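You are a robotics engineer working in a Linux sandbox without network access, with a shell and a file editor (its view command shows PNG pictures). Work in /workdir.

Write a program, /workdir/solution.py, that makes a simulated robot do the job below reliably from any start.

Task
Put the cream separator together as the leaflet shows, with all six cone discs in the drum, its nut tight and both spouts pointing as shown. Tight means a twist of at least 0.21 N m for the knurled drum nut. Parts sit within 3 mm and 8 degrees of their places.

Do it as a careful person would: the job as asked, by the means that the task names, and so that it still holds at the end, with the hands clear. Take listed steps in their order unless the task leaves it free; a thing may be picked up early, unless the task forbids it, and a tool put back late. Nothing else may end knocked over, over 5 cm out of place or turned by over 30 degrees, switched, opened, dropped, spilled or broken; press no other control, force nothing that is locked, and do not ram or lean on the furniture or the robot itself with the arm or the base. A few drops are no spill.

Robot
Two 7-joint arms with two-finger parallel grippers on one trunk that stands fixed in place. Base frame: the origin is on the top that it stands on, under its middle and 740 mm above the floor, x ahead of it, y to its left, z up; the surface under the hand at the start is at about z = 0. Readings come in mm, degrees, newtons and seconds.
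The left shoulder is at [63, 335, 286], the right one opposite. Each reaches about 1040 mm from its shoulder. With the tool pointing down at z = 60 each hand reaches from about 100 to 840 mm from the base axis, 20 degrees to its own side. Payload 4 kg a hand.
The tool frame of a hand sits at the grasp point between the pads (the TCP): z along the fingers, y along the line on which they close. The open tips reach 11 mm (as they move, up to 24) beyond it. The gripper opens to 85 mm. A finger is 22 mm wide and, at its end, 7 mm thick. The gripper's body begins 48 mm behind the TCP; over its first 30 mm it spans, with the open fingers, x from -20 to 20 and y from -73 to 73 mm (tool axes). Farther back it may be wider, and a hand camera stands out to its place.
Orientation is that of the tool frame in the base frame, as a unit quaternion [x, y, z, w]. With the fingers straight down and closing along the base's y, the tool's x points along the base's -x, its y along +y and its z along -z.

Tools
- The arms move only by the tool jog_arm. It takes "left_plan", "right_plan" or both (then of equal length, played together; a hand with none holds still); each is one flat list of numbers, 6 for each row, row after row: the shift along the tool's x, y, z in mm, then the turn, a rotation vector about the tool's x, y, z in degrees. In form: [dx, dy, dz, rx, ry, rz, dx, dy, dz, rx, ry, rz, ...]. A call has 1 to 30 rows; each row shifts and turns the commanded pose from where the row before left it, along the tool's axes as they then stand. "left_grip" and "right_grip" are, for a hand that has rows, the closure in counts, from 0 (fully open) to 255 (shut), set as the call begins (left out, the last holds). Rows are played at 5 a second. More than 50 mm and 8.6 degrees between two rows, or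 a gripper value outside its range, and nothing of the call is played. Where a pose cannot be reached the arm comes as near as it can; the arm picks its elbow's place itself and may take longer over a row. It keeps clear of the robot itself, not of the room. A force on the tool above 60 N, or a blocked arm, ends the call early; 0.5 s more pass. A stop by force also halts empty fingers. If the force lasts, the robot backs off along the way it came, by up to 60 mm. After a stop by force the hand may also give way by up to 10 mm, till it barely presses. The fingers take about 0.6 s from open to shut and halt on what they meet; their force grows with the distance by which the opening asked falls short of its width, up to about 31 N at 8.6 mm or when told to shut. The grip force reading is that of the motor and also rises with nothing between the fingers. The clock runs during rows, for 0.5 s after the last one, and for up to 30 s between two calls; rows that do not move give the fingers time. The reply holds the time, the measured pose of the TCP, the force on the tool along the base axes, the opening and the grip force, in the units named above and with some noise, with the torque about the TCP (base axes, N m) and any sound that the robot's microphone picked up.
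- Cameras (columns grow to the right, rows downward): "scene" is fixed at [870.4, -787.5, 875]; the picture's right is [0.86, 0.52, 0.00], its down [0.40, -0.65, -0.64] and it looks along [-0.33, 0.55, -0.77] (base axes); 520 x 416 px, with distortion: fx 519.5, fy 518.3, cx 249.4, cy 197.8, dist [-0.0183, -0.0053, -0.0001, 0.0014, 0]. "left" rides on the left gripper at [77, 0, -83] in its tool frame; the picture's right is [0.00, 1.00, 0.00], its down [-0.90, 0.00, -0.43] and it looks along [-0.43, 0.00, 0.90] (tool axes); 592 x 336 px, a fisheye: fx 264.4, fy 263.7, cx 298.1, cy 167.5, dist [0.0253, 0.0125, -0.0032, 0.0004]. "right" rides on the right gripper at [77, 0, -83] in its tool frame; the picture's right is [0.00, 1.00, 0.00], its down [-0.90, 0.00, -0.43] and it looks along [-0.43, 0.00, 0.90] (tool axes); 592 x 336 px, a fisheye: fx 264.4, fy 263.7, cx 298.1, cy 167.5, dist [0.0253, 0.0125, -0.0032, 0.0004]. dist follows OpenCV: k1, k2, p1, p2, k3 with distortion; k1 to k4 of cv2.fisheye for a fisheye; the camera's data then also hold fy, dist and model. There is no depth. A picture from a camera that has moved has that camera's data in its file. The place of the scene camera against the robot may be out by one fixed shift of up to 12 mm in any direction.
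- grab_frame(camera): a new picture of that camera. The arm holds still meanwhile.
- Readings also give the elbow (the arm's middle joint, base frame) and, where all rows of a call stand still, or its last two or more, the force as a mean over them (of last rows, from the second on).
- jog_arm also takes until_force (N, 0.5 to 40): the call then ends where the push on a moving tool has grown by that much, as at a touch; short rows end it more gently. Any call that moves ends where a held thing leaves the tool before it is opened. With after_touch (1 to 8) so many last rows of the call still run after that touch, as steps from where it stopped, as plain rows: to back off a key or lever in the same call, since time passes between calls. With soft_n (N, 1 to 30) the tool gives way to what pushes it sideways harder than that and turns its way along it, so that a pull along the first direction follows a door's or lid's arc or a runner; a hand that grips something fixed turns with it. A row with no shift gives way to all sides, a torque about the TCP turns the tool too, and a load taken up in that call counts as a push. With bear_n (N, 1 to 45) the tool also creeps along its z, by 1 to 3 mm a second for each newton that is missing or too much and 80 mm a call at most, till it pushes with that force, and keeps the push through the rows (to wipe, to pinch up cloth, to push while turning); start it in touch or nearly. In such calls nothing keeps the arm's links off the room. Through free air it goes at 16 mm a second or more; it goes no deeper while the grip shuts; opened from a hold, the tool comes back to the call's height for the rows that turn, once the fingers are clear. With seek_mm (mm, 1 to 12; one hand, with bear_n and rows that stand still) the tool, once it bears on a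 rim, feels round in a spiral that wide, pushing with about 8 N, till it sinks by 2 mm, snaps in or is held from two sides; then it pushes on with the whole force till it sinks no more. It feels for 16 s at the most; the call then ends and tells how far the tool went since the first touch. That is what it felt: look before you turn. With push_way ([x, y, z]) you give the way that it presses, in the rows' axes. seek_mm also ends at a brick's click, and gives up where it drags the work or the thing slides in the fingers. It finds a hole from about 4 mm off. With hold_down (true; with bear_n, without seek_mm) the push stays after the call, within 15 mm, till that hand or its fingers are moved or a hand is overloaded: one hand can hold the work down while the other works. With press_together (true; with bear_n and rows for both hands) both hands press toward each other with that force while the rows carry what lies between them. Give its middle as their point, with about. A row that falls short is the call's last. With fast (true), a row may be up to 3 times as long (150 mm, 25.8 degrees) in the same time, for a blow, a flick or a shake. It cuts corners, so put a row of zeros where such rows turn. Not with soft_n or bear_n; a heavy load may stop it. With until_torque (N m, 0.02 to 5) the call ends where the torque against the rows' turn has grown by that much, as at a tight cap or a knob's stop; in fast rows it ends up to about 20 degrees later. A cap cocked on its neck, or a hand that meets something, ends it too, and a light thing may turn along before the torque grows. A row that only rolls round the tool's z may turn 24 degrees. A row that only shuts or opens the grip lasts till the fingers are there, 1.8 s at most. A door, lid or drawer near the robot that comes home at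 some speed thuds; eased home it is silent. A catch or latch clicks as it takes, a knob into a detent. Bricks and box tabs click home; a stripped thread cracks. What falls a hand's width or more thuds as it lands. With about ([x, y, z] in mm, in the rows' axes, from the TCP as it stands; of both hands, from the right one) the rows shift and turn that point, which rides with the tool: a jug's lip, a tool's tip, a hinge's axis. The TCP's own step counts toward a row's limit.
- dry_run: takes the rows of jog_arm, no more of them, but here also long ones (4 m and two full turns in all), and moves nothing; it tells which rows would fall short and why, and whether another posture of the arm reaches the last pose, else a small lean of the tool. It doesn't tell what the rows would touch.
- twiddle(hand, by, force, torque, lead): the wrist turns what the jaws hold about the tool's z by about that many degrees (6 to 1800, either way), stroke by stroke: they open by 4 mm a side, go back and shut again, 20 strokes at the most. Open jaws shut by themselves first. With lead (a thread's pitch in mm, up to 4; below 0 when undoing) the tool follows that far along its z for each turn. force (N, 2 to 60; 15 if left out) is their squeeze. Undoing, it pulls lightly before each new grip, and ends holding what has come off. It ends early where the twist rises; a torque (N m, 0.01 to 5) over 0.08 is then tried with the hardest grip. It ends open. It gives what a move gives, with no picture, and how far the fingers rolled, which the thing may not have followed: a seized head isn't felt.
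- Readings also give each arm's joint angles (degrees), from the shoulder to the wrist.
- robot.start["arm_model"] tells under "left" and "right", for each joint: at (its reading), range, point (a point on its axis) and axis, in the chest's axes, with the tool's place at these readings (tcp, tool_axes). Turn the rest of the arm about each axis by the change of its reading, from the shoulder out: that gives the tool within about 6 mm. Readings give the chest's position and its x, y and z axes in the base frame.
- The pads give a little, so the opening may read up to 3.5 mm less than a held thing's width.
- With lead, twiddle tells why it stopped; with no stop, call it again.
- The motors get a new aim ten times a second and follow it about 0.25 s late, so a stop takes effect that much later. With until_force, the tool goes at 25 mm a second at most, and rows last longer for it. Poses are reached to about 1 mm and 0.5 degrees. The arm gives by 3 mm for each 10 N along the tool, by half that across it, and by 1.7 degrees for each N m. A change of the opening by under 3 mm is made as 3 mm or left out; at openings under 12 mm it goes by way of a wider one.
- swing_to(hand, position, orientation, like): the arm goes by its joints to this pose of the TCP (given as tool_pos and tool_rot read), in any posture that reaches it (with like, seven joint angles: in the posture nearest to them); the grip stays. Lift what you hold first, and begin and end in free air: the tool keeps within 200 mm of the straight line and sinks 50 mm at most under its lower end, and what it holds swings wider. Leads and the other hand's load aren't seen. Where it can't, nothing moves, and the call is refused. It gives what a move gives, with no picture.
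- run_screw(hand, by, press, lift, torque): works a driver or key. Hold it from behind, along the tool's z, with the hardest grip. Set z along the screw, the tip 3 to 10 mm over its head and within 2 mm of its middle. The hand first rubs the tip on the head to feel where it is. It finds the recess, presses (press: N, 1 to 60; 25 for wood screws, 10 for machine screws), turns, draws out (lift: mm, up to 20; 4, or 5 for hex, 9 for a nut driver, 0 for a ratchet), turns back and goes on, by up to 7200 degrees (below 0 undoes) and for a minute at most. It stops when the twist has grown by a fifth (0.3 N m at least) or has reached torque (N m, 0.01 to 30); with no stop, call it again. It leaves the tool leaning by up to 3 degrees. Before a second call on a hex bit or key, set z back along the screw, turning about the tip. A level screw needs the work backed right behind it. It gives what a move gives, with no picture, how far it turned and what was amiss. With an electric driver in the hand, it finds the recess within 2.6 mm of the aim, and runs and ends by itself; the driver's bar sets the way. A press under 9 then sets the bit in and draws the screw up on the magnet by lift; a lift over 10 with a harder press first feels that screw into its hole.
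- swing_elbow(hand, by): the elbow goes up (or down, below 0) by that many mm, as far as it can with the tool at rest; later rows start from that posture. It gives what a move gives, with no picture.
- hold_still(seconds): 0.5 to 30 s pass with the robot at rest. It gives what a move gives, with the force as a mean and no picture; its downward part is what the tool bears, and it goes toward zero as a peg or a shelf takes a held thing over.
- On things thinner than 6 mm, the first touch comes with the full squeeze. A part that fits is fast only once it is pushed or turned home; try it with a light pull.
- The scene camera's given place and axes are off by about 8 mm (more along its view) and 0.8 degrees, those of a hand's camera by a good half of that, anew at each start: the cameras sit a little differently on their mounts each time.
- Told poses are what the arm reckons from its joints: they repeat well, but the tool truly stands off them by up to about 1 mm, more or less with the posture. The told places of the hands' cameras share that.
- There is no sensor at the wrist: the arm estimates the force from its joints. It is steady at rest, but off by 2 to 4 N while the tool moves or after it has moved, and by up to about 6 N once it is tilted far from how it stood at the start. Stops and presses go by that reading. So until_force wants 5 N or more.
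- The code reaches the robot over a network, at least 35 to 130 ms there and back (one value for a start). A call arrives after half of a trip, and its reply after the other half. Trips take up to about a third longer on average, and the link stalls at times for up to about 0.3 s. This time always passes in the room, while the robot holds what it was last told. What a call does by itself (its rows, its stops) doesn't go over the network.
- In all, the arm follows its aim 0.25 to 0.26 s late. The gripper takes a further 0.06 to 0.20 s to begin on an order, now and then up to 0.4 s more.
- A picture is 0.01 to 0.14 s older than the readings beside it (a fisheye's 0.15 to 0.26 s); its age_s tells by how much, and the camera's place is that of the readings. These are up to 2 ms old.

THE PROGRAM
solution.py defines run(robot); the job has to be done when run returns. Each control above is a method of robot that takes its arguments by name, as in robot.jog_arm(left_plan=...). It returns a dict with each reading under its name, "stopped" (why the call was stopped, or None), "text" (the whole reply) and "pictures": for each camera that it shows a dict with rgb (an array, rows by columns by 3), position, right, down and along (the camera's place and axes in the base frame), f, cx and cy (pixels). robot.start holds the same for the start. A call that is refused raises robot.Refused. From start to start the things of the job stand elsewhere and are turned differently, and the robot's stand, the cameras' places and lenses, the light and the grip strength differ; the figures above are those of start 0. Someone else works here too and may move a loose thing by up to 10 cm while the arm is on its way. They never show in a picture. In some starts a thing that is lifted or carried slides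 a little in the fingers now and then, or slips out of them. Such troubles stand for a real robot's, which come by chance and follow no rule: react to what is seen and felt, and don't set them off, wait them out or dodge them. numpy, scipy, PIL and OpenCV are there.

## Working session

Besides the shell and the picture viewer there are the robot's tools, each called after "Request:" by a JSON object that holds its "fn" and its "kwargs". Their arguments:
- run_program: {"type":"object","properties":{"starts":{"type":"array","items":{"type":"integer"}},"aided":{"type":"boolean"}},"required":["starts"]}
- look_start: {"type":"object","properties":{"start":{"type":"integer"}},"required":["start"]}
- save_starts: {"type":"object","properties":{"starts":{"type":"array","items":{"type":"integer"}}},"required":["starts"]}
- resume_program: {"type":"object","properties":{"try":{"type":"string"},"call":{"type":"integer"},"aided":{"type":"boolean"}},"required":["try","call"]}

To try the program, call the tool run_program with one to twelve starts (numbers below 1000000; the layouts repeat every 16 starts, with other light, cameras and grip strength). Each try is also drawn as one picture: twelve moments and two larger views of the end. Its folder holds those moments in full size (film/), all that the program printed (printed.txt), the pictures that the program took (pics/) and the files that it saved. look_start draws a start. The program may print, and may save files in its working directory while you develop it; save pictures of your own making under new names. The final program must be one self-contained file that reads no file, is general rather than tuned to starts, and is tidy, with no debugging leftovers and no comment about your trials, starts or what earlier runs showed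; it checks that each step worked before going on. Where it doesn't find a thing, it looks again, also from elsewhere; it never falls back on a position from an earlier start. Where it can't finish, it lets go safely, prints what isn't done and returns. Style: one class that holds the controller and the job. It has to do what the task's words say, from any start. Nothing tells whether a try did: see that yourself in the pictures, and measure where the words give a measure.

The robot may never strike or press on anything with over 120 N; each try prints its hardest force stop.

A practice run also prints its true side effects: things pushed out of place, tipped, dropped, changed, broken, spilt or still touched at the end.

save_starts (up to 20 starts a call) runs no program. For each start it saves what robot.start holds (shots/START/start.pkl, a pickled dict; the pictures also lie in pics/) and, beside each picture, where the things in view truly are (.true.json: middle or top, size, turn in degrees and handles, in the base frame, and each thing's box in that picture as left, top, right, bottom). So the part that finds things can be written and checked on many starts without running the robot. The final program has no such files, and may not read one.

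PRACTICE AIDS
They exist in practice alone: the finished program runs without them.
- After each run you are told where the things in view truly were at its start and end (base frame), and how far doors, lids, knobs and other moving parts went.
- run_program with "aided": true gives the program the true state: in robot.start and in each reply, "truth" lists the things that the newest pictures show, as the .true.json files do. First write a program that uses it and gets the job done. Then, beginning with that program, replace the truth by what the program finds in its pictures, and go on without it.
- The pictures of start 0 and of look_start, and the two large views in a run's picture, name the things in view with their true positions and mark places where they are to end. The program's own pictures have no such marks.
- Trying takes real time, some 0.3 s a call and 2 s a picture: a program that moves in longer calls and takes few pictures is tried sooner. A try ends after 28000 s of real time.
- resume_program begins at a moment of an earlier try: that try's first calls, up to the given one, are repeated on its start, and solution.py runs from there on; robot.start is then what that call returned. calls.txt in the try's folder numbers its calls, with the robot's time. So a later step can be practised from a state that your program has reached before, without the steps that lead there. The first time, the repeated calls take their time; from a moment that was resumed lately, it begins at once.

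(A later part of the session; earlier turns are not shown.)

Request:
{"fn": "run_program", "kwargs": {"starts": [126,127,128,129,130,131,132,133,134,135,136,137], "aided": true}}

```text
start 126: the program ran to its end; ended at 1182 s after 467 calls; force stops 0; side effects: none; picture: runs/050_start126/film.png
truly, at the start (base frame, mm): separator stand middle [518.0, -127.0, 62.0], turned 96.0 degrees; crank middle [435.0, 108.0, 21.0], turned 83.0 degrees; drum bottom middle [626.0, -534.0, 42.0], turned -5.0 degrees; sealing ring middle [502.0, -350.0, 24.0], turned 89.0 degrees; cone disc middle [661.0, -437.0, 29.0], turned 89.0 degrees; cone disc middle [662.0, -352.0, 29.0], turned 89.0 degrees; cone disc middle [663.0, -267.0, 29.0], turned 89.0 degrees; cone disc middle [581.0, -436.0, 29.0], turned 89.0 degrees; cone disc middle [582.0, -351.0, 29.0], turned 89.0 degrees; cone disc middle [583.0, -266.0, 29.0], turned 89.0 degrees; drum hood middle [655.0, -55.0, 25.0], turned 144.0 degrees; skim milk spout middle [646.0, 112.0, 44.0], turned 33.0 degrees; cream spout middle [543.0, 130.0, 31.0], turned 133.0 degrees; float chamber middle [627.0, 319.0, 31.0], turned -99.0 degrees; float middle [437.0, -549.0, 14.0], turned -179.0 degrees; milk tank middle [447.0, 362.0, 51.0], turned -58.0 degrees
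truly, at the end (base frame, mm): separator stand middle [518.0, -127.0, 62.0], turned 96.0 degrees; crank middle [510.0, -54.0, 47.0], turned 96.0 degrees; drum bottom middle [519.0, -138.0, 154.0], turned 88.0 degrees; sealing ring middle [519.0, -137.0, 130.0], turned 121.0 degrees; cone disc middle [661.0, -437.0, 29.0], turned 89.0 degrees; cone disc middle [662.0, -352.0, 29.0], turned 89.0 degrees; cone disc middle [663.0, -267.0, 29.0], turned 89.0 degrees; cone disc middle [519.0, -138.0, 149.0], turned 98.0 degrees; cone disc middle [519.0, -138.0, 145.0], turned -127.0 degrees; cone disc middle [519.0, -138.0, 140.0], turned -125.0 degrees; drum hood middle [519.0, -139.0, 156.0], turned 128.0 degrees; skim milk spout middle [646.0, 112.0, 44.0], turned 33.0 degrees; cream spout middle [543.0, 130.0, 31.0], turned 133.0 degrees; float chamber middle [627.0, 319.0, 31.0], turned -99.0 degrees; float middle [437.0, -549.0, 14.0], turned -179.0 degrees; milk tank middle [447.0, 362.0, 51.0], turned -58.0 degrees
8 fitted; finished ; t 1181.6 ['part was dropped on purpose.', 'part was dropped on purpose.', 'sealing ring was not quite in its place.', 'sealing ring was not quite in its place.', 'sealing ring was not quite in its place.', 'sealing ring was not quite in its place.', 'sealing ring was not quite in its place.', 'part was dropped on purpose.', 'cone disc needed another grip.', 'part was dropped on purpose.', 'cone disc needed another grip.', 'part was dropped on purpose.', 'part was dropped on purpose.', 'part was dropped on purpose.']

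start 127: the program ran to its end; ended at 862 s after 323 calls; force stops 0; side effects: none; picture: runs/050_start127/film.png
truly, at the start (base frame, mm): separator stand middle [530.0, -76.0, 62.0], turned 91.0 degrees; crank middle [441.0, 132.0, 21.0], turned 91.0 degrees; drum bottom middle [681.0, -448.0, 42.0], turned -178.0 degrees; sealing ring middle [509.0, -300.0, 24.0], turned 93.0 degrees; cone disc middle [673.0, -377.0, 29.0], turned 93.0 degrees; cone disc middle [669.0, -292.0, 29.0], turned 93.0 degrees; cone disc middle [665.0, -207.0, 29.0], turned 93.0 degrees; cone disc middle [593.0, -381.0, 29.0], turned 93.0 degrees; cone disc middle [589.0, -296.0, 29.0], turned 93.0 degrees; cone disc middle [585.0, -211.0, 29.0], turned 93.0 degrees; drum hood middle [505.0, -215.0, 35.0], turned 93.0 degrees; skim milk spout middle [650.0, 165.0, 44.0], turned 41.0 degrees; cream spout middle [545.0, 169.0, 31.0], turned 141.0 degrees; float chamber middle [650.0, 352.0, 31.0], turned 23.0 degrees; float middle [357.0, 18.0, 14.0], turned -101.0 degrees; milk tank middle [487.0, 412.0, 48.0], turned -103.0 degrees
truly, at the end (base frame, mm): separator stand middle [530.0, -76.0, 62.0], turned 91.0 degrees; crank middle [529.0, -4.0, 47.0], turned 91.0 degrees; drum bottom middle [531.0, -88.0, 154.0], turned -179.0 degrees; sealing ring middle [523.0, -228.0, 38.0], turned 77.0 degrees; cone disc middle [673.0, -377.0, 29.0], turned 93.0 degrees; cone disc middle [669.0, -292.0, 29.0], turned 93.0 degrees; cone disc middle [665.0, -207.0, 29.0], turned 93.0 degrees; cone disc middle [593.0, -381.0, 29.0], turned 93.0 degrees; cone disc middle [588.0, -297.0, 29.0], turned 86.0 degrees; cone disc middle [585.0, -210.0, 29.0], turned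 79.0 degrees; drum hood middle [505.0, -215.0, 35.0], turned 93.0 degrees; skim milk spout middle [650.0, 165.0, 44.0], turned 41.0 degrees; cream spout middle [545.0, 169.0, 31.0], turned 141.0 degrees; float chamber middle [650.0, 352.0, 31.0], turned 23.0 degrees; float middle [357.0, 18.0, 14.0], turned -101.0 degrees; milk tank middle [487.0, 412.0, 48.0], turned -103.0 degrees
2 fitted; finished ; t 862.0 ['part was dropped on purpose.', 'drum bottom needed another grip.', 'part was dropped on purpose.', 'sealing ring is nowhere to be seen.']

start 128: the program ran to its end; ended at 1700 s after 629 calls; force stops 0; side effects: none; picture: runs/050_start128/film.png
truly, at the start (base frame, mm): separator stand middle [526.0, -178.0, 62.0], turned 91.0 degrees; crank middle [452.0, 44.0, 21.0], turned 87.0 degrees; drum bottom middle [412.0, -549.0, 42.0], turned 146.0 degrees; sealing ring middle [500.0, -405.0, 24.0], turned 91.0 degrees; cone disc middle [661.0, -488.0, 29.0], turned 91.0 degrees; cone disc middle [660.0, -403.0, 29.0], turned 91.0 degrees; cone disc middle [660.0, -318.0, 29.0], turned 91.0 degrees; cone disc middle [581.0, -489.0, 29.0], turned 91.0 degrees; cone disc middle [580.0, -404.0, 29.0], turned 91.0 degrees; cone disc middle [580.0, -319.0, 29.0], turned 91.0 degrees; drum hood middle [676.0, -172.0, 25.0], turned 36.0 degrees; skim milk spout middle [662.0, 62.0, 44.0], turned 37.0 degrees; cream spout middle [558.0, 73.0, 31.0], turned 137.0 degrees; float chamber middle [665.0, 268.0, 31.0], turned 156.0 degrees; float middle [494.0, -491.0, 24.0], turned 74.0 degrees; milk tank middle [460.0, 303.0, 51.0], turned -130.0 degrees
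truly, at the end (base frame, mm): separator stand middle [526.0, -178.0, 62.0], turned 91.0 degrees; crank middle [525.0, -106.0, 47.0], turned 91.0 degrees; drum bottom middle [526.0, -189.0, 154.0], turned -93.0 degrees; sealing ring middle [495.0, -408.0, 23.0], turned 89.0 degrees; cone disc middle [661.0, -488.0, 29.0], turned 91.0 degrees; cone disc middle [660.0, -403.0, 29.0], turned 91.0 degrees; cone disc middle [659.0, -318.0, 29.0], turned 91.0 degrees; cone disc middle [581.0, -489.0, 29.0], turned 91.0 degrees; cone disc middle [580.0, -404.0, 29.0], turned 91.0 degrees; cone disc middle [579.0, -319.0, 29.0], turned 91.0 degrees; drum hood middle [676.0, -172.0, 25.0], turned 36.0 degrees; skim milk spout middle [662.0, 62.0, 44.0], turned 37.0 degrees; cream spout middle [558.0, 73.0, 31.0], turned 137.0 degrees; float chamber middle [665.0, 268.0, 31.0], turned 156.0 degrees; float middle [494.0, -491.0, 24.0], turned 74.0 degrees; milk tank middle [460.0, 303.0, 51.0], turned -130.0 degrees
2 fitted; finished ; t 1700.4 ['part was dropped on purpose.', 'drum bottom needed another grip.', 'sealing ring slid in the fingers.', 'sealing ring is no longer where it was.', 'and can take the sealing ring as it lies.', 'and can take the sealing ring as it lies.', 'and can take the sealing ring as it lies.', 'and can take the sealing ring as it lies.', 'and can take the sealing ring as it lies.', 'and can take the sealing ring as it lies.', 'and can take the sealing ring as it lies.', 'and can take the sealing ring as it lies.', 'and can take the sealing ring as it lies.', 'and can take the sealing ring as it lies.', 'and can take the sealing ring as it lies.', 'sealing ring is nowhere to be seen.']

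start 129: the program ran to its end; ended at 775 s after 242 calls; force stops 0; side effects: none; picture: runs/050_start129/film.png
truly, at the start (base frame, mm): separator stand middle [550.0, -74.0, 62.0], turned 89.0 degrees; crank middle [422.0, 150.0, 21.0], turned 90.0 degrees; drum bottom middle [558.0, -480.0, 42.0], turned -127.0 degrees; sealing ring middle [523.0, -315.0, 24.0], turned 90.0 degrees; cone disc middle [683.0, -401.0, 29.0], turned 90.0 degrees; cone disc middle [683.0, -316.0, 29.0], turned 90.0 degrees; cone disc middle [684.0, -231.0, 29.0], turned 90.0 degrees; cone disc middle [603.0, -400.0, 29.0], turned 90.0 degrees; cone disc middle [603.0, -315.0, 29.0], turned 90.0 degrees; cone disc middle [604.0, -230.0, 29.0], turned 90.0 degrees; drum hood middle [696.0, -22.0, 25.0], turned 45.0 degrees; skim milk spout middle [631.0, 178.0, 44.0], turned 40.0 degrees; cream spout middle [526.0, 184.0, 31.0], turned 140.0 degrees; float chamber middle [601.0, 351.0, 31.0], turned -105.0 degrees; float middle [415.0, -364.0, 24.0], turned -144.0 degrees; milk tank middle [367.0, 368.0, 50.0], turned 2.0 degrees
truly, at the end (base frame, mm): separator stand middle [564.0, -15.0, 62.0], turned 88.0 degrees; crank middle [422.0, 150.0, 21.0], turned 90.0 degrees; drum bottom middle [558.0, -480.0, 42.0], turned -127.0 degrees; sealing ring middle [523.0, -315.0, 24.0], turned 90.0 degrees; cone disc middle [683.0, -401.0, 29.0], turned 90.0 degrees; cone disc middle [683.0, -316.0, 29.0], turned 90.0 degrees; cone disc middle [684.0, -231.0, 29.0], turned 90.0 degrees; cone disc middle [603.0, -400.0, 29.0], turned 90.0 degrees; cone disc middle [603.0, -315.0, 29.0], turned 90.0 degrees; cone disc middle [604.0, -230.0, 29.0],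 turned 90.0 degrees; drum hood middle [696.0, -22.0, 25.0], turned 45.0 degrees; skim milk spout middle [582.0, -38.0, 134.0], turned 89.0 degrees; cream spout middle [583.0, -13.0, 183.0], turned 84.0 degrees; float chamber middle [562.0, -25.0, 219.0], turned -144.0 degrees; milk tank middle [562.0, -24.0, 277.0], turned -30.0 degrees; tap rod middle [552.0, -37.0, 263.0], turned 38.0 degrees
5 fitted; finished ; t 774.6 ['part was dropped on purpose.', 'part was dropped on purpose.', 'part was dropped on purpose.', 'part was dropped on purpose.', 'part was dropped on purpose.', 'part was dropped on purpose.', 'and can take the tap as it lies.', 'and can take the tap as it lies.', 'and can take the tap as it lies.', 'and can take the tap as it lies.', 'and can take the tap as it lies.', 'and can take the tap as it lies.', 'and can take the tap as it lies.', 'and can take the tap as it lies.', 'and can take the tap as it lies.', 'and can take the tap as it lies.', 'and can take the tap as it lies.', 'and can take the tap as it lies.', 'and can take the tap as it lies.', ' step failed too often.']

start 130: the program ran to its end; ended at 1457 s after 647 calls; force stops 0; side effects: none; picture: runs/050_start130/film.png
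truly, at the start (base frame, mm): separator stand middle [520.0, -175.0, 62.0], turned 90.0 degrees; crank middle [421.0, 56.0, 21.0], turned 80.0 degrees; drum bottom middle [496.0, -570.0, 44.0], turned -130.0 degrees; sealing ring middle [505.0, -420.0, 24.0], turned 90.0 degrees; cone disc middle [665.0, -505.0, 29.0], turned 90.0 degrees; cone disc middle [665.0, -420.0, 29.0], turned 90.0 degrees; cone disc middle [665.0, -335.0, 29.0], turned 90.0 degrees; cone disc middle [585.0, -505.0, 29.0], turned 90.0 degrees; cone disc middle [585.0, -420.0, 29.0], turned 90.0 degrees; cone disc middle [585.0, -335.0, 29.0], turned 90.0 degrees; drum hood middle [422.0, -446.0, 35.0], turned 23.0 degrees; skim milk spout middle [632.0, 48.0, 44.0], turned 30.0 degrees; cream spout middle [529.0, 72.0, 31.0], turned 130.0 degrees; float chamber middle [700.0, 283.0, 27.0], turned 91.0 degrees; float middle [588.0, -604.0, 14.0], turned 74.0 degrees; milk tank middle [483.0, 271.0, 53.0], turned 172.0 degrees
truly, at the end (base frame, mm): separator stand middle [520.0, -175.0, 62.0], turned 90.0 degrees; crank middle [521.0, -102.0, 47.0], turned 90.0 degrees; drum bottom middle [520.0, -186.0, 154.0], turned -99.0 degrees; sealing ring middle [521.0, -186.0, 130.0], turned 172.0 degrees; cone disc middle [665.0, -505.0, 29.0], turned 90.0 degrees; cone disc middle [665.0, -420.0, 29.0], turned 90.0 degrees; cone disc middle [665.0, -335.0, 29.0], turned 90.0 degrees; cone disc middle [520.0, -186.0, 150.0], turned -122.0 degrees; cone disc middle [520.0, -187.0, 145.0], turned 112.0 degrees; cone disc middle [520.0, -187.0, 140.0], turned 159.0 degrees; drum hood middle [521.0, -186.0, 156.0], turned 34.0 degrees; skim milk spout middle [632.0, 48.0, 44.0], turned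 30.0 degrees; cream spout middle [529.0, 72.0, 31.0], turned 130.0 degrees; float chamber middle [700.0, 283.0, 27.0], turned 91.0 degrees; float middle [588.0, -604.0, 14.0], turned 74.0 degrees; milk tank middle [483.0, 271.0, 53.0], turned 172.0 degrees
8 fitted; finished ; t 1457.1 ['part was dropped on purpose.', 'drum bottom needed another grip.', 'part was dropped on purpose.', 'sealing ring slid in the fingers.', 'sealing ring slid in the fingers.', 'sealing ring is no longer where it was.', 'sealing ring slid in the fingers.', 'sealing ring slid in the fingers.', 'part was dropped on purpose.', 'fingers did not close on the cone disc.', 'cone disc does not show between the fingers.', 'cone disc needed another grip.', 'part was dropped on purpose.', 'part was dropped on purpose.', 'and can take the cone disc as it lies.', 'and can take the cone disc as it lies.', 'and can take the cone disc as it lies.', 'and can take the cone disc as it lies.', 'cone disc needed another grip.', 'part was dropped on purpose.', 'part was dropped on purpose.']

start 131: the program ran to its end; ended at 858 s after 325 calls; force stops 0; side effects: cs disc5 on the floor; picture: runs/050_start131/film.png
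truly, at the start (base frame, mm): separator stand middle [510.0, -180.0, 62.0], turned 89.0 degrees; crank middle [442.0, 52.0, 21.0], turned 101.0 degrees; drum bottom middle [668.0, -244.0, 42.0], turned -31.0 degrees; sealing ring middle [520.0, -403.0, 24.0], turned 88.0 degrees; cone disc middle [677.0, -494.0, 29.0], turned 88.0 degrees; cone disc middle [680.0, -409.0, 29.0], turned 88.0 degrees; cone disc middle [683.0, -324.0, 29.0], turned 88.0 degrees; cone disc middle [597.0, -491.0, 29.0], turned 88.0 degrees; cone disc middle [600.0, -406.0, 29.0], turned 88.0 degrees; cone disc middle [603.0, -321.0, 29.0], turned 88.0 degrees; drum hood middle [523.0, -318.0, 35.0], turned 88.0 degrees; skim milk spout middle [643.0, 117.0, 44.0], turned 51.0 degrees; cream spout middle [538.0, 104.0, 31.0], turned 151.0 degrees; float chamber middle [607.0, 360.0, 27.0], turned 111.0 degrees; float middle [523.0, -599.0, 14.0], turned 124.0 degrees; milk tank middle [430.0, 218.0, 53.0], turned 101.0 degrees
truly, at the end (base frame, mm): separator stand middle [472.0, -145.0, 62.0], turned 88.0 degrees; crank middle [475.0, -72.0, 47.0], turned 88.0 degrees; drum bottom middle [471.0, -156.0, 154.0], turned -92.0 degrees; sealing ring middle [472.0, -156.0, 130.0], turned 161.0 degrees; cone disc middle [677.0, -494.0, 29.0], turned 88.0 degrees; cone disc middle [680.0, -409.0, 29.0], turned 88.0 degrees; cone disc middle [683.0, -324.0, 29.0], turned 88.0 degrees; cone disc middle [597.0, -491.0, 29.0], turned 88.0 degrees; cone disc middle [600.0, -406.0, 29.0], turned 88.0 degrees; cone disc middle [767.0, -59.0, -732.0], turned -35.0 degrees; drum hood middle [523.0, -318.0, 35.0], turned 88.0 degrees; skim milk spout middle [643.0, 117.0, 44.0], turned 51.0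 degrees; cream spout middle [538.0, 104.0, 31.0], turned 151.0 degrees; float chamber middle [606.0, 361.0, 27.0], turned 112.0 degrees; float middle [523.0, -599.0, 14.0], turned 124.0 degrees; milk tank middle [430.0, 218.0, 53.0], turned 101.0 degrees
3 fitted; finished ; t 858.3 ['stand is not where it was.', 'part was dropped on purpose.', 'part was dropped on purpose.', 'part was dropped on purpose.', 'and can take the cone disc as it lies.', 'cone disc is nowhere to be seen.']

start 132: the program ran to its end; ended at 219 s after 102 calls; force stops 0; side effects: none; picture: runs/050_start132/film.png
truly, at the start (base frame, mm): separator stand middle [520.0, -75.0, 62.0], turned 90.0 degrees; crank middle [422.0, 150.0, 21.0], turned 88.0 degrees; drum bottom middle [471.0, -412.0, 52.0], turned 47.0 degrees; sealing ring middle [515.0, -321.0, 24.0], turned 90.0 degrees; cone disc middle [676.0, -405.0, 29.0], turned 90.0 degrees; cone disc middle [675.0, -320.0, 29.0], turned 90.0 degrees; cone disc middle [675.0, -235.0, 29.0], turned 90.0 degrees; cone disc middle [596.0, -406.0, 29.0], turned 90.0 degrees; cone disc middle [595.0, -321.0, 29.0], turned 90.0 degrees; cone disc middle [595.0, -236.0, 29.0], turned 90.0 degrees; drum hood middle [673.0, -74.0, 25.0], turned 31.0 degrees; skim milk spout middle [632.0, 171.0, 44.0], turned 38.0 degrees; cream spout middle [527.0, 180.0, 31.0], turned 138.0 degrees; float chamber middle [652.0, 369.0, 31.0], turned -144.0 degrees; float middle [410.0, -288.0, 24.0], turned 84.0 degrees; milk tank middle [446.0, 315.0, 53.0], turned 88.0 degrees
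truly, at the end (base frame, mm): separator stand middle [520.0, -75.0, 62.0], turned 90.0 degrees; crank middle [357.0, -66.0, 11.0], turned 130.0 degrees; drum bottom middle [471.0, -412.0, 52.0], turned 47.0 degrees; sealing ring middle [515.0, -321.0, 24.0], turned 90.0 degrees; cone disc middle [676.0, -405.0, 29.0], turned 90.0 degrees; cone disc middle [675.0, -320.0, 29.0], turned 90.0 degrees; cone disc middle [675.0, -235.0, 29.0], turned 90.0 degrees; cone disc middle [596.0, -406.0, 29.0], turned 90.0 degrees; cone disc middle [595.0, -321.0, 29.0], turned 90.0 degrees; cone disc middle [595.0, -236.0, 29.0], turned 90.0 degrees; drum hood middle [673.0, -74.0, 25.0], turned 31.0 degrees; skim milk spout middle [632.0, 171.0, 44.0], turned 38.0 degrees; cream spout middle [527.0, 180.0, 31.0], turned 138.0 degrees; float chamber middle [652.0, 369.0, 31.0], turned -144.0 degrees; float middle [410.0, -288.0, 24.0], turned 84.0 degrees; milk tank middle [446.0, 315.0, 53.0], turned 88.0 degrees
0 fitted; finished ; t 219.0 ['part was dropped on purpose.', 'crank needed another grip.', 'stand is not where it was.', 'ound no way there; nothing moved.', 'ound no way there; nothing moved.', 'ound no way there; nothing moved.', 'ound no way there; nothing moved.', 'ound no way there; nothing moved.', 'ound no way there; nothing moved.', 'ound no way there; nothing moved.', 'ound no way there; nothing moved.', 'ound no way there; nothing moved.', 'ound no way there; nothing moved.', 'ound no way there; nothing moved.', ' step failed too often.']

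start 133: the program ran to its end; ended at 249 s after 110 calls; force stops 0; side effects: cs skim is still touched; picture: runs/050_start133/film.png
truly, at the start (base frame, mm): separator stand middle [509.0, -79.0, 62.0], turned 93.0 degrees; crank middle [431.0, 137.0, 21.0], turned 92.0 degrees; drum bottom middle [401.0, -429.0, 52.0], turned 8.0 degrees; sealing ring middle [505.0, -320.0, 24.0], turned 90.0 degrees; cone disc middle [665.0, -405.0, 29.0], turned 90.0 degrees; cone disc middle [665.0, -320.0, 29.0], turned 90.0 degrees; cone disc middle [665.0, -235.0, 29.0], turned 90.0 degrees; cone disc middle [585.0, -405.0, 29.0], turned 90.0 degrees; cone disc middle [585.0, -320.0, 29.0], turned 90.0 degrees; cone disc middle [585.0, -235.0, 29.0], turned 90.0 degrees; drum hood middle [690.0, -108.0, 25.0], turned 127.0 degrees; skim milk spout middle [638.0, 173.0, 44.0], turned 42.0 degrees; cream spout middle [533.0, 175.0, 31.0], turned 142.0 degrees; float chamber middle [632.0, 433.0, 26.0], turned 9.0 degrees; float middle [498.0, -436.0, 24.0], turned 54.0 degrees; milk tank middle [491.0, 398.0, 51.0], turned 5.0 degrees
truly, at the end (base frame, mm): separator stand middle [509.0, -79.0, 62.0], turned 93.0 degrees; crank middle [431.0, 137.0, 21.0], turned 92.0 degrees; drum bottom middle [401.0, -429.0, 52.0], turned 8.0 degrees; sealing ring middle [505.0, -320.0, 24.0], turned 90.0 degrees; cone disc middle [665.0, -405.0, 29.0], turned 90.0 degrees; cone disc middle [665.0, -320.0, 29.0], turned 90.0 degrees; cone disc middle [665.0, -235.0, 29.0], turned 90.0 degrees; cone disc middle [585.0, -405.0, 29.0], turned 90.0 degrees; cone disc middle [585.0, -320.0, 29.0], turned 90.0 degrees; cone disc middle [585.0, -235.0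, 29.0], turned 90.0 degrees; drum hood middle [690.0, -108.0, 25.0], turned 127.0 degrees; skim milk spout middle [435.0, 0.0, 409.0], turned -22.0 degrees; cream spout middle [533.0, 175.0, 31.0], turned 142.0 degrees; float chamber middle [632.0, 433.0, 26.0], turned 9.0 degrees; float middle [498.0, -436.0, 24.0], turned 54.0 degrees; milk tank middle [491.0, 398.0, 51.0], turned 5.0 degrees
0 fitted; finished ; t 248.8 ['part was dropped on purpose.', 'left arm was stopped on its way.', 'left arm was stopped on its way.', 'left arm was stopped on its way.', 'left arm was stopped on its way.', 'left arm was stopped on its way.', 'left arm was stopped on its way.', 'left arm was stopped on its way.', 'left arm was stopped on its way.', 'left arm was stopped on its way.', 'left arm was stopped on its way.', 'left arm was stopped on its way.', 'left arm was stopped on its way.', 'left arm was stopped on its way.', ' step failed too often.', 'left arm was stopped on its way.', 'left arm was stopped on its way.', 'left arm was stopped on its way.']

start 134: the program ran to its end; ended at 1043 s after 449 calls; force stops 0; side effects: none; picture: runs/050_start134/film.png
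truly, at the start (base frame, mm): separator stand middle [523.0, -171.0, 62.0], turned 81.0 degrees; crank middle [425.0, 33.0, 21.0], turned 92.0 degrees; drum bottom middle [484.0, -522.0, 52.0], turned -19.0 degrees; sealing ring middle [508.0, -421.0, 24.0], turned 91.0 degrees; cone disc middle [670.0, -502.0, 29.0], turned 91.0 degrees; cone disc middle [668.0, -417.0, 29.0], turned 91.0 degrees; cone disc middle [666.0, -332.0, 29.0], turned 91.0 degrees; cone disc middle [590.0, -504.0, 29.0], turned 91.0 degrees; cone disc middle [588.0, -419.0, 29.0], turned 91.0 degrees; cone disc middle [586.0, -334.0, 29.0], turned 91.0 degrees; drum hood middle [561.0, -638.0, 25.0], turned 35.0 degrees; skim milk spout middle [632.0, 70.0, 44.0], turned 42.0 degrees; cream spout middle [527.0, 71.0, 31.0], turned 142.0 degrees; float chamber middle [647.0, 316.0, 27.0], turned 11.0 degrees; float middle [388.0, -141.0, 14.0], turned 142.0 degrees; milk tank middle [396.0, 271.0, 53.0], turned -57.0 degrees
truly, at the end (base frame, mm): separator stand middle [523.0, -171.0, 62.0], turned 81.0 degrees; crank middle [535.0, -99.0, 47.0], turned 81.0 degrees; drum bottom middle [521.0, -182.0, 154.0], turned 86.0 degrees; sealing ring middle [521.0, -182.0, 130.0], turned 123.0 degrees; cone disc middle [670.0, -503.0, 29.0], turned 91.0 degrees; cone disc middle [668.0, -418.0, 29.0], turned 91.0 degrees; cone disc middle [666.0, -333.0, 29.0], turned 91.0 degrees; drum hood middle [521.0, -182.0, 156.0], turned 153.0 degrees; skim milk spout middle [632.0, 70.0, 44.0], turned 42.0 degrees; cream spout middle [527.0, 71.0, 31.0], turned 142.0 degrees; float chamber middle [647.0, 316.0, 27.0], turned 11.0 degrees; float middle [388.0, -141.0, 14.0], turned 142.0 degrees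; milk tank middle [396.0, 271.0, 53.0], turned -57.0 degrees; tap rod middle [426.0, -339.0, 57.0], turned 91.0 degrees; knurled drum nut middle [367.0, -243.0, 13.0], turned -99.0 degrees; left separator board middle [548.0, -421.0, 22.0], turned 91.0 degrees
7 fitted; finished ; t 1042.5 ['part was dropped on purpose.', 'drum bottom needed another grip.', 'part was dropped on purpose.', 'sealing ring slid in the fingers.', 'part was dropped on purpose.', 'part was dropped on purpose.', 'part was dropped on purpose.', 'part was dropped on purpose.', 'part was dropped on purpose.', 'drum nut is nowhere to be seen.']

start 135: the program ran to its end; ended at 566 s after 210 calls; force stops 1, the hardest at 62 N; side effects: none; picture: runs/050_start135/film.png
truly, at the start (base frame, mm): separator stand middle [520.0, -76.0, 62.0], turned 104.0 degrees; crank middle [442.0, 171.0, 21.0], turned 88.0 degrees; drum bottom middle [569.0, -479.0, 42.0], turned 50.0 degrees; sealing ring middle [507.0, -311.0, 24.0], turned 87.0 degrees; cone disc middle [662.0, -406.0, 29.0], turned 87.0 degrees; cone disc middle [667.0, -321.0, 29.0], turned 87.0 degrees; cone disc middle [672.0, -236.0, 29.0], turned 87.0 degrees; cone disc middle [582.0, -401.0, 29.0], turned 87.0 degrees; cone disc middle [587.0, -316.0, 29.0], turned 87.0 degrees; cone disc middle [592.0, -231.0, 29.0], turned 87.0 degrees; drum hood middle [356.0, 37.0, 25.0], turned 137.0 degrees; skim milk spout middle [652.0, 190.0, 44.0], turned 38.0 degrees; cream spout middle [547.0, 201.0, 31.0], turned 138.0 degrees; float chamber middle [654.0, 438.0, 27.0], turned 12.0 degrees; float middle [397.0, -291.0, 24.0], turned -55.0 degrees; milk tank middle [478.0, 401.0, 53.0], turned 86.0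 degrees
truly, at the end (base frame, mm): separator stand middle [520.0, -76.0, 62.0], turned 104.0 degrees; crank middle [442.0, 171.0, 21.0], turned 88.0 degrees; drum bottom middle [569.0, -479.0, 42.0], turned 50.0 degrees; sealing ring middle [507.0, -311.0, 24.0], turned 87.0 degrees; cone disc middle [662.0, -406.0, 29.0], turned 87.0 degrees; cone disc middle [667.0, -321.0, 29.0], turned 87.0 degrees; cone disc middle [672.0, -236.0, 29.0], turned 87.0 degrees; cone disc middle [582.0, -401.0, 29.0], turned 87.0 degrees; cone disc middle [587.0, -316.0, 29.0], turned 87.0 degrees; cone disc middle [592.0, -231.0, 29.0], turned 87.0 degrees; drum hood middle [342.0, 20.0, 25.0], turned 134.0 degrees; skim milk spout middle [339.0, -41.0, 37.0], turned -42.0 degrees; cream spout middle [444.0, 37.0, 21.0], turned -37.0 degrees; float chamber middle [393.0, 124.0, 34.0], turned 26.0 degrees; milk tank middle [337.0, 320.0, 43.0], turned 37.0 degrees; tap rod middle [432.0, -222.0, 57.0], turned 87.0 degrees
4 fitted; finished ; t 565.6 ['part was dropped on purpose.', 'part was dropped on purpose.', 'cream spout needed another grip.', 'part was dropped on purpose.', 'part was dropped on purpose.', 'part was dropped on purpose.', 'left arm was stopped on its way.', 'stand is not where it was.', 'stand is not where it was.', 'stand is not where it was.', 'stand is not where it was.', 'stand is not where it was.', 'stand is not where it was.', 'stand is not where it was.', 'stand is not where it was.', 'stand is not where it was.', 'stand is not where it was.', 'stand is not where it was.', 'stand is not where it was.', ' step failed too often.']

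start 136: the program ran to its end; ended at 865 s after 265 calls; force stops 0; side effects: none; picture: runs/050_start136/film.png
truly, at the start (base frame, mm): separator stand middle [537.0, -175.0, 62.0], turned 83.0 degrees; crank middle [435.0, 71.0, 21.0], turned 86.0 degrees; drum bottom middle [422.0, -587.0, 42.0], turned 158.0 degrees; sealing ring middle [508.0, -410.0, 24.0], turned 88.0 degrees; cone disc middle [666.0, -499.0, 29.0], turned 88.0 degrees; cone disc middle [668.0, -414.0, 29.0], turned 88.0 degrees; cone disc middle [671.0, -329.0, 29.0], turned 88.0 degrees; cone disc middle [586.0, -497.0, 29.0], turned 88.0 degrees; cone disc middle [588.0, -412.0, 29.0], turned 88.0 degrees; cone disc middle [591.0, -327.0, 29.0], turned 88.0 degrees; drum hood middle [679.0, -77.0, 25.0], turned 128.0 degrees; skim milk spout middle [645.0, 82.0, 44.0], turned 36.0 degrees; cream spout middle [541.0, 97.0, 31.0], turned 136.0 degrees; float chamber middle [713.0, 323.0, 26.0], turned -91.0 degrees; float middle [505.0, -600.0, 14.0], turned -81.0 degrees; milk tank middle [503.0, 311.0, 53.0], turned -126.0 degrees
truly, at the end (base frame, mm): separator stand middle [537.0, -175.0, 62.0], turned 83.0 degrees; crank middle [434.0, 71.0, 21.0], turned 86.0 degrees; drum bottom middle [422.0, -587.0, 42.0], turned 158.0 degrees; sealing ring middle [508.0, -410.0, 24.0], turned 88.0 degrees; cone disc middle [666.0, -499.0, 29.0], turned 88.0 degrees; cone disc middle [668.0, -414.0, 29.0], turned 88.0 degrees; cone disc middle [671.0, -329.0, 29.0], turned 88.0 degrees; cone disc middle [586.0, -497.0, 29.0], turned 88.0 degrees; cone disc middle [588.0, -412.0, 29.0], turned 88.0 degrees; cone disc middle [591.0, -327.0, 29.0], turned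 88.0 degrees; drum hood middle [679.0, -77.0, 25.0], turned 128.0 degrees; skim milk spout middle [554.0, -201.0, 134.0], turned 83.0 degrees; cream spout middle [201.0, -43.0, 21.0], turned 7.0 degrees; float chamber middle [713.0, 323.0, 26.0], turned -91.0 degrees; float middle [505.0, -600.0, 14.0], turned -81.0 degrees; milk tank middle [503.0, 311.0, 53.0], turned -126.0 degrees
1 fitted; finished ; t 864.8 ['skim milk spout needed another grip.', 'part was dropped on purpose.', 'skim milk spout does not show between the fing', 'skim milk spout left the fingers.', 'part was dropped on purpose.', 'cream spout is nowhere to be seen.']

start 137: the program ran to its end; ended at 1034 s after 378 calls; force stops 0; side effects: cs tap on the floor; picture: runs/050_start137/film.png
truly, at the start (base frame, mm): separator stand middle [517.0, -174.0, 62.0], turned 95.0 degrees; crank middle [461.0, 61.0, 21.0], turned 89.0 degrees; drum bottom middle [497.0, -504.0, 52.0], turned 86.0 degrees; sealing ring middle [503.0, -420.0, 24.0], turned 86.0 degrees; cone disc middle [657.0, -516.0, 29.0], turned 86.0 degrees; cone disc middle [663.0, -431.0, 29.0], turned 86.0 degrees; cone disc middle [668.0, -346.0, 29.0], turned 86.0 degrees; cone disc middle [577.0, -510.0, 29.0], turned 86.0 degrees; cone disc middle [583.0, -425.0, 29.0], turned 86.0 degrees; cone disc middle [589.0, -340.0, 29.0], turned 86.0 degrees; drum hood middle [509.0, -335.0, 35.0], turned 86.0 degrees; skim milk spout middle [670.0, 87.0, 44.0], turned 39.0 degrees; cream spout middle [566.0, 94.0, 31.0], turned 139.0 degrees; float chamber middle [707.0, 335.0, 27.0], turned 86.0 degrees; float middle [417.0, -527.0, 24.0], turned -154.0 degrees; milk tank middle [560.0, 333.0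, 49.0], turned 172.0 degrees
truly, at the end (base frame, mm): separator stand middle [517.0, -174.0, 62.0], turned 95.0 degrees; crank middle [461.0, 61.0, 21.0], turned 89.0 degrees; drum bottom middle [497.0, -504.0, 52.0], turned 86.0 degrees; sealing ring middle [503.0, -420.0, 24.0], turned 86.0 degrees; cone disc middle [657.0, -516.0, 29.0], turned 86.0 degrees; cone disc middle [663.0, -431.0, 29.0], turned 86.0 degrees; cone disc middle [668.0, -346.0, 29.0], turned 86.0 degrees; cone disc middle [577.0, -510.0, 29.0], turned 86.0 degrees; cone disc middle [583.0, -425.0, 29.0], turned 86.0 degrees; cone disc middle [589.0, -340.0, 29.0], turned 86.0 degrees; drum hood middle [509.0, -340.0, 35.0], turned 86.0 degrees; skim milk spout middle [538.0, -195.0, 134.0], turned 98.0 degrees; cream spout middle [535.0, -170.0, 183.0], turned 96.0 degrees; float chamber middle [517.0, -185.0, 219.0], turned 63.0 degrees; milk tank middle [517.0, -184.0, 277.0], turned -179.0 degrees; tap rod middle [901.0, -295.0, -732.0], turned -11.0 degrees
5 fitted; finished ; t 1034.4 ['part was dropped on purpose.', 'part was dropped on purpose.', 'cream spout needed another grip.', 'part was dropped on purpose.', 'part was dropped on purpose.', 'part was dropped on purpose.', 'part was dropped on purpose.', 'tap needed another grip.', 'tap needed another grip.', 'tap is nowhere to be seen.']
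```

```bash
cd /workdir/dev; cat lg.sh; ./lg.sh 050_start128 "sealing ring" 70 200
```

```text
#!/bin/bash
# lg.sh RUN PATTERN [max lines] : the log of those steps
awk -v p="$2" '/^-- /{on=($0 ~ p)} on' /workdir/runs/$1/log.txt | sed 's/  */ /g; s/\[ /[/g; s/ \]/]/g; s/\.0\([],]\)/\1/g' | grep -v "^ stand 0\.[5-9]\|^== snap.*trouble" | cut -c1-${4:-230} | head -${3:-40}
-- 2 sealing ring
 plan right merit 52.9 wide 74 grip 56/-8 lean 0 [499.1 -404.2 33.5] z[-0. 0.] yaw -14.6
 fit sealing ring 0.51 [498.4 -407.2 21.6] z[0. -0.] yaw 0.4
 moved 3.1 loc p0180_r_sealing_ring ['T[495, -408, 23] y90.0 t21 z[7, 39]']
 push short -0.0 off [1.1 0. -0.] F [-0.8, 0.2, 0.7] n 182
 ring 56.7 68.0 p0200_r_sealing_ring ['T[495, -408, 24] y89.0 t23 z[7, 41]']
Trying again: the sealing ring slid in the fingers.
 trouble r pos [496.7, -407.1, 68.7] open 68.0 0.0 q [-3, 36, 9, 106, -8, 38, 3] elb -2 n 203
 ['T[495, -408, 24] y89.0 t23 z[7, 41]']
-- 2 sealing ring
 plan right merit 52.9 wide 74 grip 56/-8 lean 0 [498.4 -407.2 33.4] z[-0. 0.] yaw 15.4
 fit sealing ring 0.45 [496.8 -404.5 9.7] z[0. -0.] yaw 0.4
 loc p0205_r_sealing_ring ['T[495, -408, 24] y89.0 t23 z[7, 41]']
Trying again: the sealing ring is no longer where it was.
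 trouble r pos [499.3, -407.6, 67] open 73.9 0.1 q [-10, 36, 0, 104, 0, 39, 26] elb -2 n 205
 ['T[495, -408, 24] y89.0 t23 z[7, 41]']
-- 2 sealing ring
 HUNT [498. -407. 22.]
 anyhow e18 0.49 [659. -404. 22.] tilt 5
 anyhow e18 0.48 [715. -715. 23.] tilt 46
 anyhow e18 0.38 [387. -487. 38.] tilt 84
 anyhow e18 0.50 [768. -737. 28.] tilt 90
 anyhow e18 0.42 [580. -489. 23.] tilt 4
 anyhow e18 0.55 [582. -140. 97.] tilt 41
 anyhow e10 0.34 [572. -129. 37.] tilt 87
 examined 0.16 p0217_r_sealing_ring
 anyhow e10 0.12 [753. -727. 24.] tilt 83
 examined 0.12 p0224_r_sealing_ring
 anyhow e10 0.41 [660. -402. 17.] tilt 11
 examined 0.41 p0231_r_sealing_ring
 anyhow e36 0.75 [526. -189. 127.] tilt 0
 examined 0.64 p0237_r_sealing_ring
 found [525.9 -189.1 125.3] z[-0. -0.3] yaw -0.5 tilt 0 ['T[495, -408, 24] y89.0 t23 z[7, 41]']
 NO PLAN
 DRAG 0
 dragged r pos [525.7, -188.7, 259.9] open 85.3 0.1 q [-8, 32, -42, 79, 21, 76, 102] elb -20 n 237
Trying again: no hand can take the sealing ring as it lies.
 trouble r pos [525.7, -188.7, 259.9] open 85.3 0.1 q [-8, 32, -42, 79, 21, 76, 102] elb -20 n 237
 ['T[495, -408, 24] y89.0 t23 z[7, 41]']
-- 2 sealing ring
 HUNT [526. -189. 125.]
 anyhow e36 0.71 [526. -189. 128.] tilt 0
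 examined 0.60 p0244_r_sealing_ring
 anyhow e18 0.41 [552. -132. 37.] tilt 85
 anyhow e18 0.40 [594. -211. 36.] tilt 76
 anyhow e18 0.37 [472. -145. 40.] tilt 67
 anyhow e18 0.37 [579. -318. 20.] tilt 11
 anyhow e18 0.50 [411. 28. 34.] tilt 51
 anyhow e18 0.34 [482. -240. 35.] tilt 66
 anyhow e10 0.22 [395. 43. 33.] tilt 72
 examined 0.22 p0258_r_sealing_ring
 anyhow e10 0.32 [552. -130. 39.] tilt 89
 examined 0.23 p0264_r_sealing_ring
 anyhow e10 0.35 [594. -209. 96.] tilt 52
 examined 0.15 p0270_r_sealing_ring
 anyhow e18 0.35 [579. -318. 15.] tilt 16
 anyhow e18 0.36 [579. -409. 17.] tilt 19
 anyhow e18 0.52 [239. -621. 29.] tilt 89
 anyhow e18 0.50 [242. -621. 30.] tilt 89
 anyhow e18 0.23 [659. -410. 21.] tilt 30
 anyhow e18 0.59 [274. -624. 26.] tilt 89
 anyhow e10 0.26 [285. -629. 30.] tilt 81
 examined 0.26 p0292_r_sealing_ring
 anyhow e10 0.36 [250. -622. 25.] tilt 59
 examined 0.36 p0298_r_sealing_ring
 anyhow e10 0.29 [236. -623. 23.] tilt 56
 examined 0.29 p0304_r_sealing_ring
 anyhow e18 0.79 [593. -202. 38.] tilt 75
 anyhow e10 0.47 [606. -198. 36.] tilt 78
 examined 0.30 p0322_r_sealing_ring
```

```bash
cd /workdir/dev; export OMP_NUM_THREADS=1; ./lg.sh 050_start128 "drum bottom" 50 200 | grep -v anyhow; python3 pv.py 050_start128 180 200 205 237 raw
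```

```text
-- 1 drum bottom
 plan right merit 53.0 wide 34 grip 16/57 lean 0 [410.8 -551.3 82.2] z[-0.7 4.] yaw -29.9
 fit drum bottom 0.77 [411.4 -545.4 1.2] z[0.4 -4.2] yaw -90.0
 moved 1.6 loc p0049_r_drum_bottom ['T[412, -549, 42] y146.0 t4 z[-2, 87]']
 push short 0.5 off [0.6 -0.2 0.5] F [-1.1, -2.1, 0.2] n 51
 shut 16.0
 picked r pos [412.4, -551.6, 114.6] open 16.0 33.2 q [-20, 31, 20, 106, -17, 48, 20] elb -5 n 54
 DROP carry drum bottom [449. -426. 68.]
Trying again: the part was dropped on purpose.
 trouble r pos [449.5, -430, 149.1] open 30.0 0.0 q [-4, 24, 16, 108, -12, 49, 13] elb -3 n 56
 ['T[378, -430, 25] y47.0 t116 z[-29, 78]']
-- 1 drum bottom
 HUNT [449. -426. 68.]
 examined 0.56 p0071_r_drum_bottom
 examined 0.05 p0077_r_drum_bottom
 examined 0.11 p0099_l_drum_bottom
 examined 0.03 p0107_l_drum_bottom
 examined 0.09 p0114_l_drum_bottom
 examined 0.58 p0132_r_drum_bottom
 examined 0.57 p0139_r_drum_bottom
 examined 0.14 p0146_r_drum_bottom
 found [415.2 -430. 42.6] z[-51.6 0.4] yaw 149.7 tilt 116 ['T[378, -430, 25] y47.0 t116 z[-29, 78]']
 plan right merit -74.1 wide 76 grip 58/12 lean 120 [405.3 -430.1 49.7] z[-4.2 0.9] yaw 0.0
 moved 0.3 loc p0148_r_drum_bottom ['T[378, -430, 25] y47.0 t116 z[-29, 78]']
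 push short -0.9 off [-0.6 0.3 -0.9] F [-1.4, -1, -0.6] n 150
 shut 57.5
 held 0.53 d [-0.1 0.1 0.4] [-0. 0.1 -0.] open 57.5 p0155_r_drum_bottom ['T[379, -430, 57] y47.0 t117 z[4, 110]'] [415.1 -430.1 74.8]
 picked r pos [405.1, -430.2, 81.3] open 57.5 33.7 q [-9, 29, 9, 117, -7, 38, 23] elb -2 n 155
 meeting left merit 36.3 wide 34 grip 16 lean 8 tilts 77 77
```

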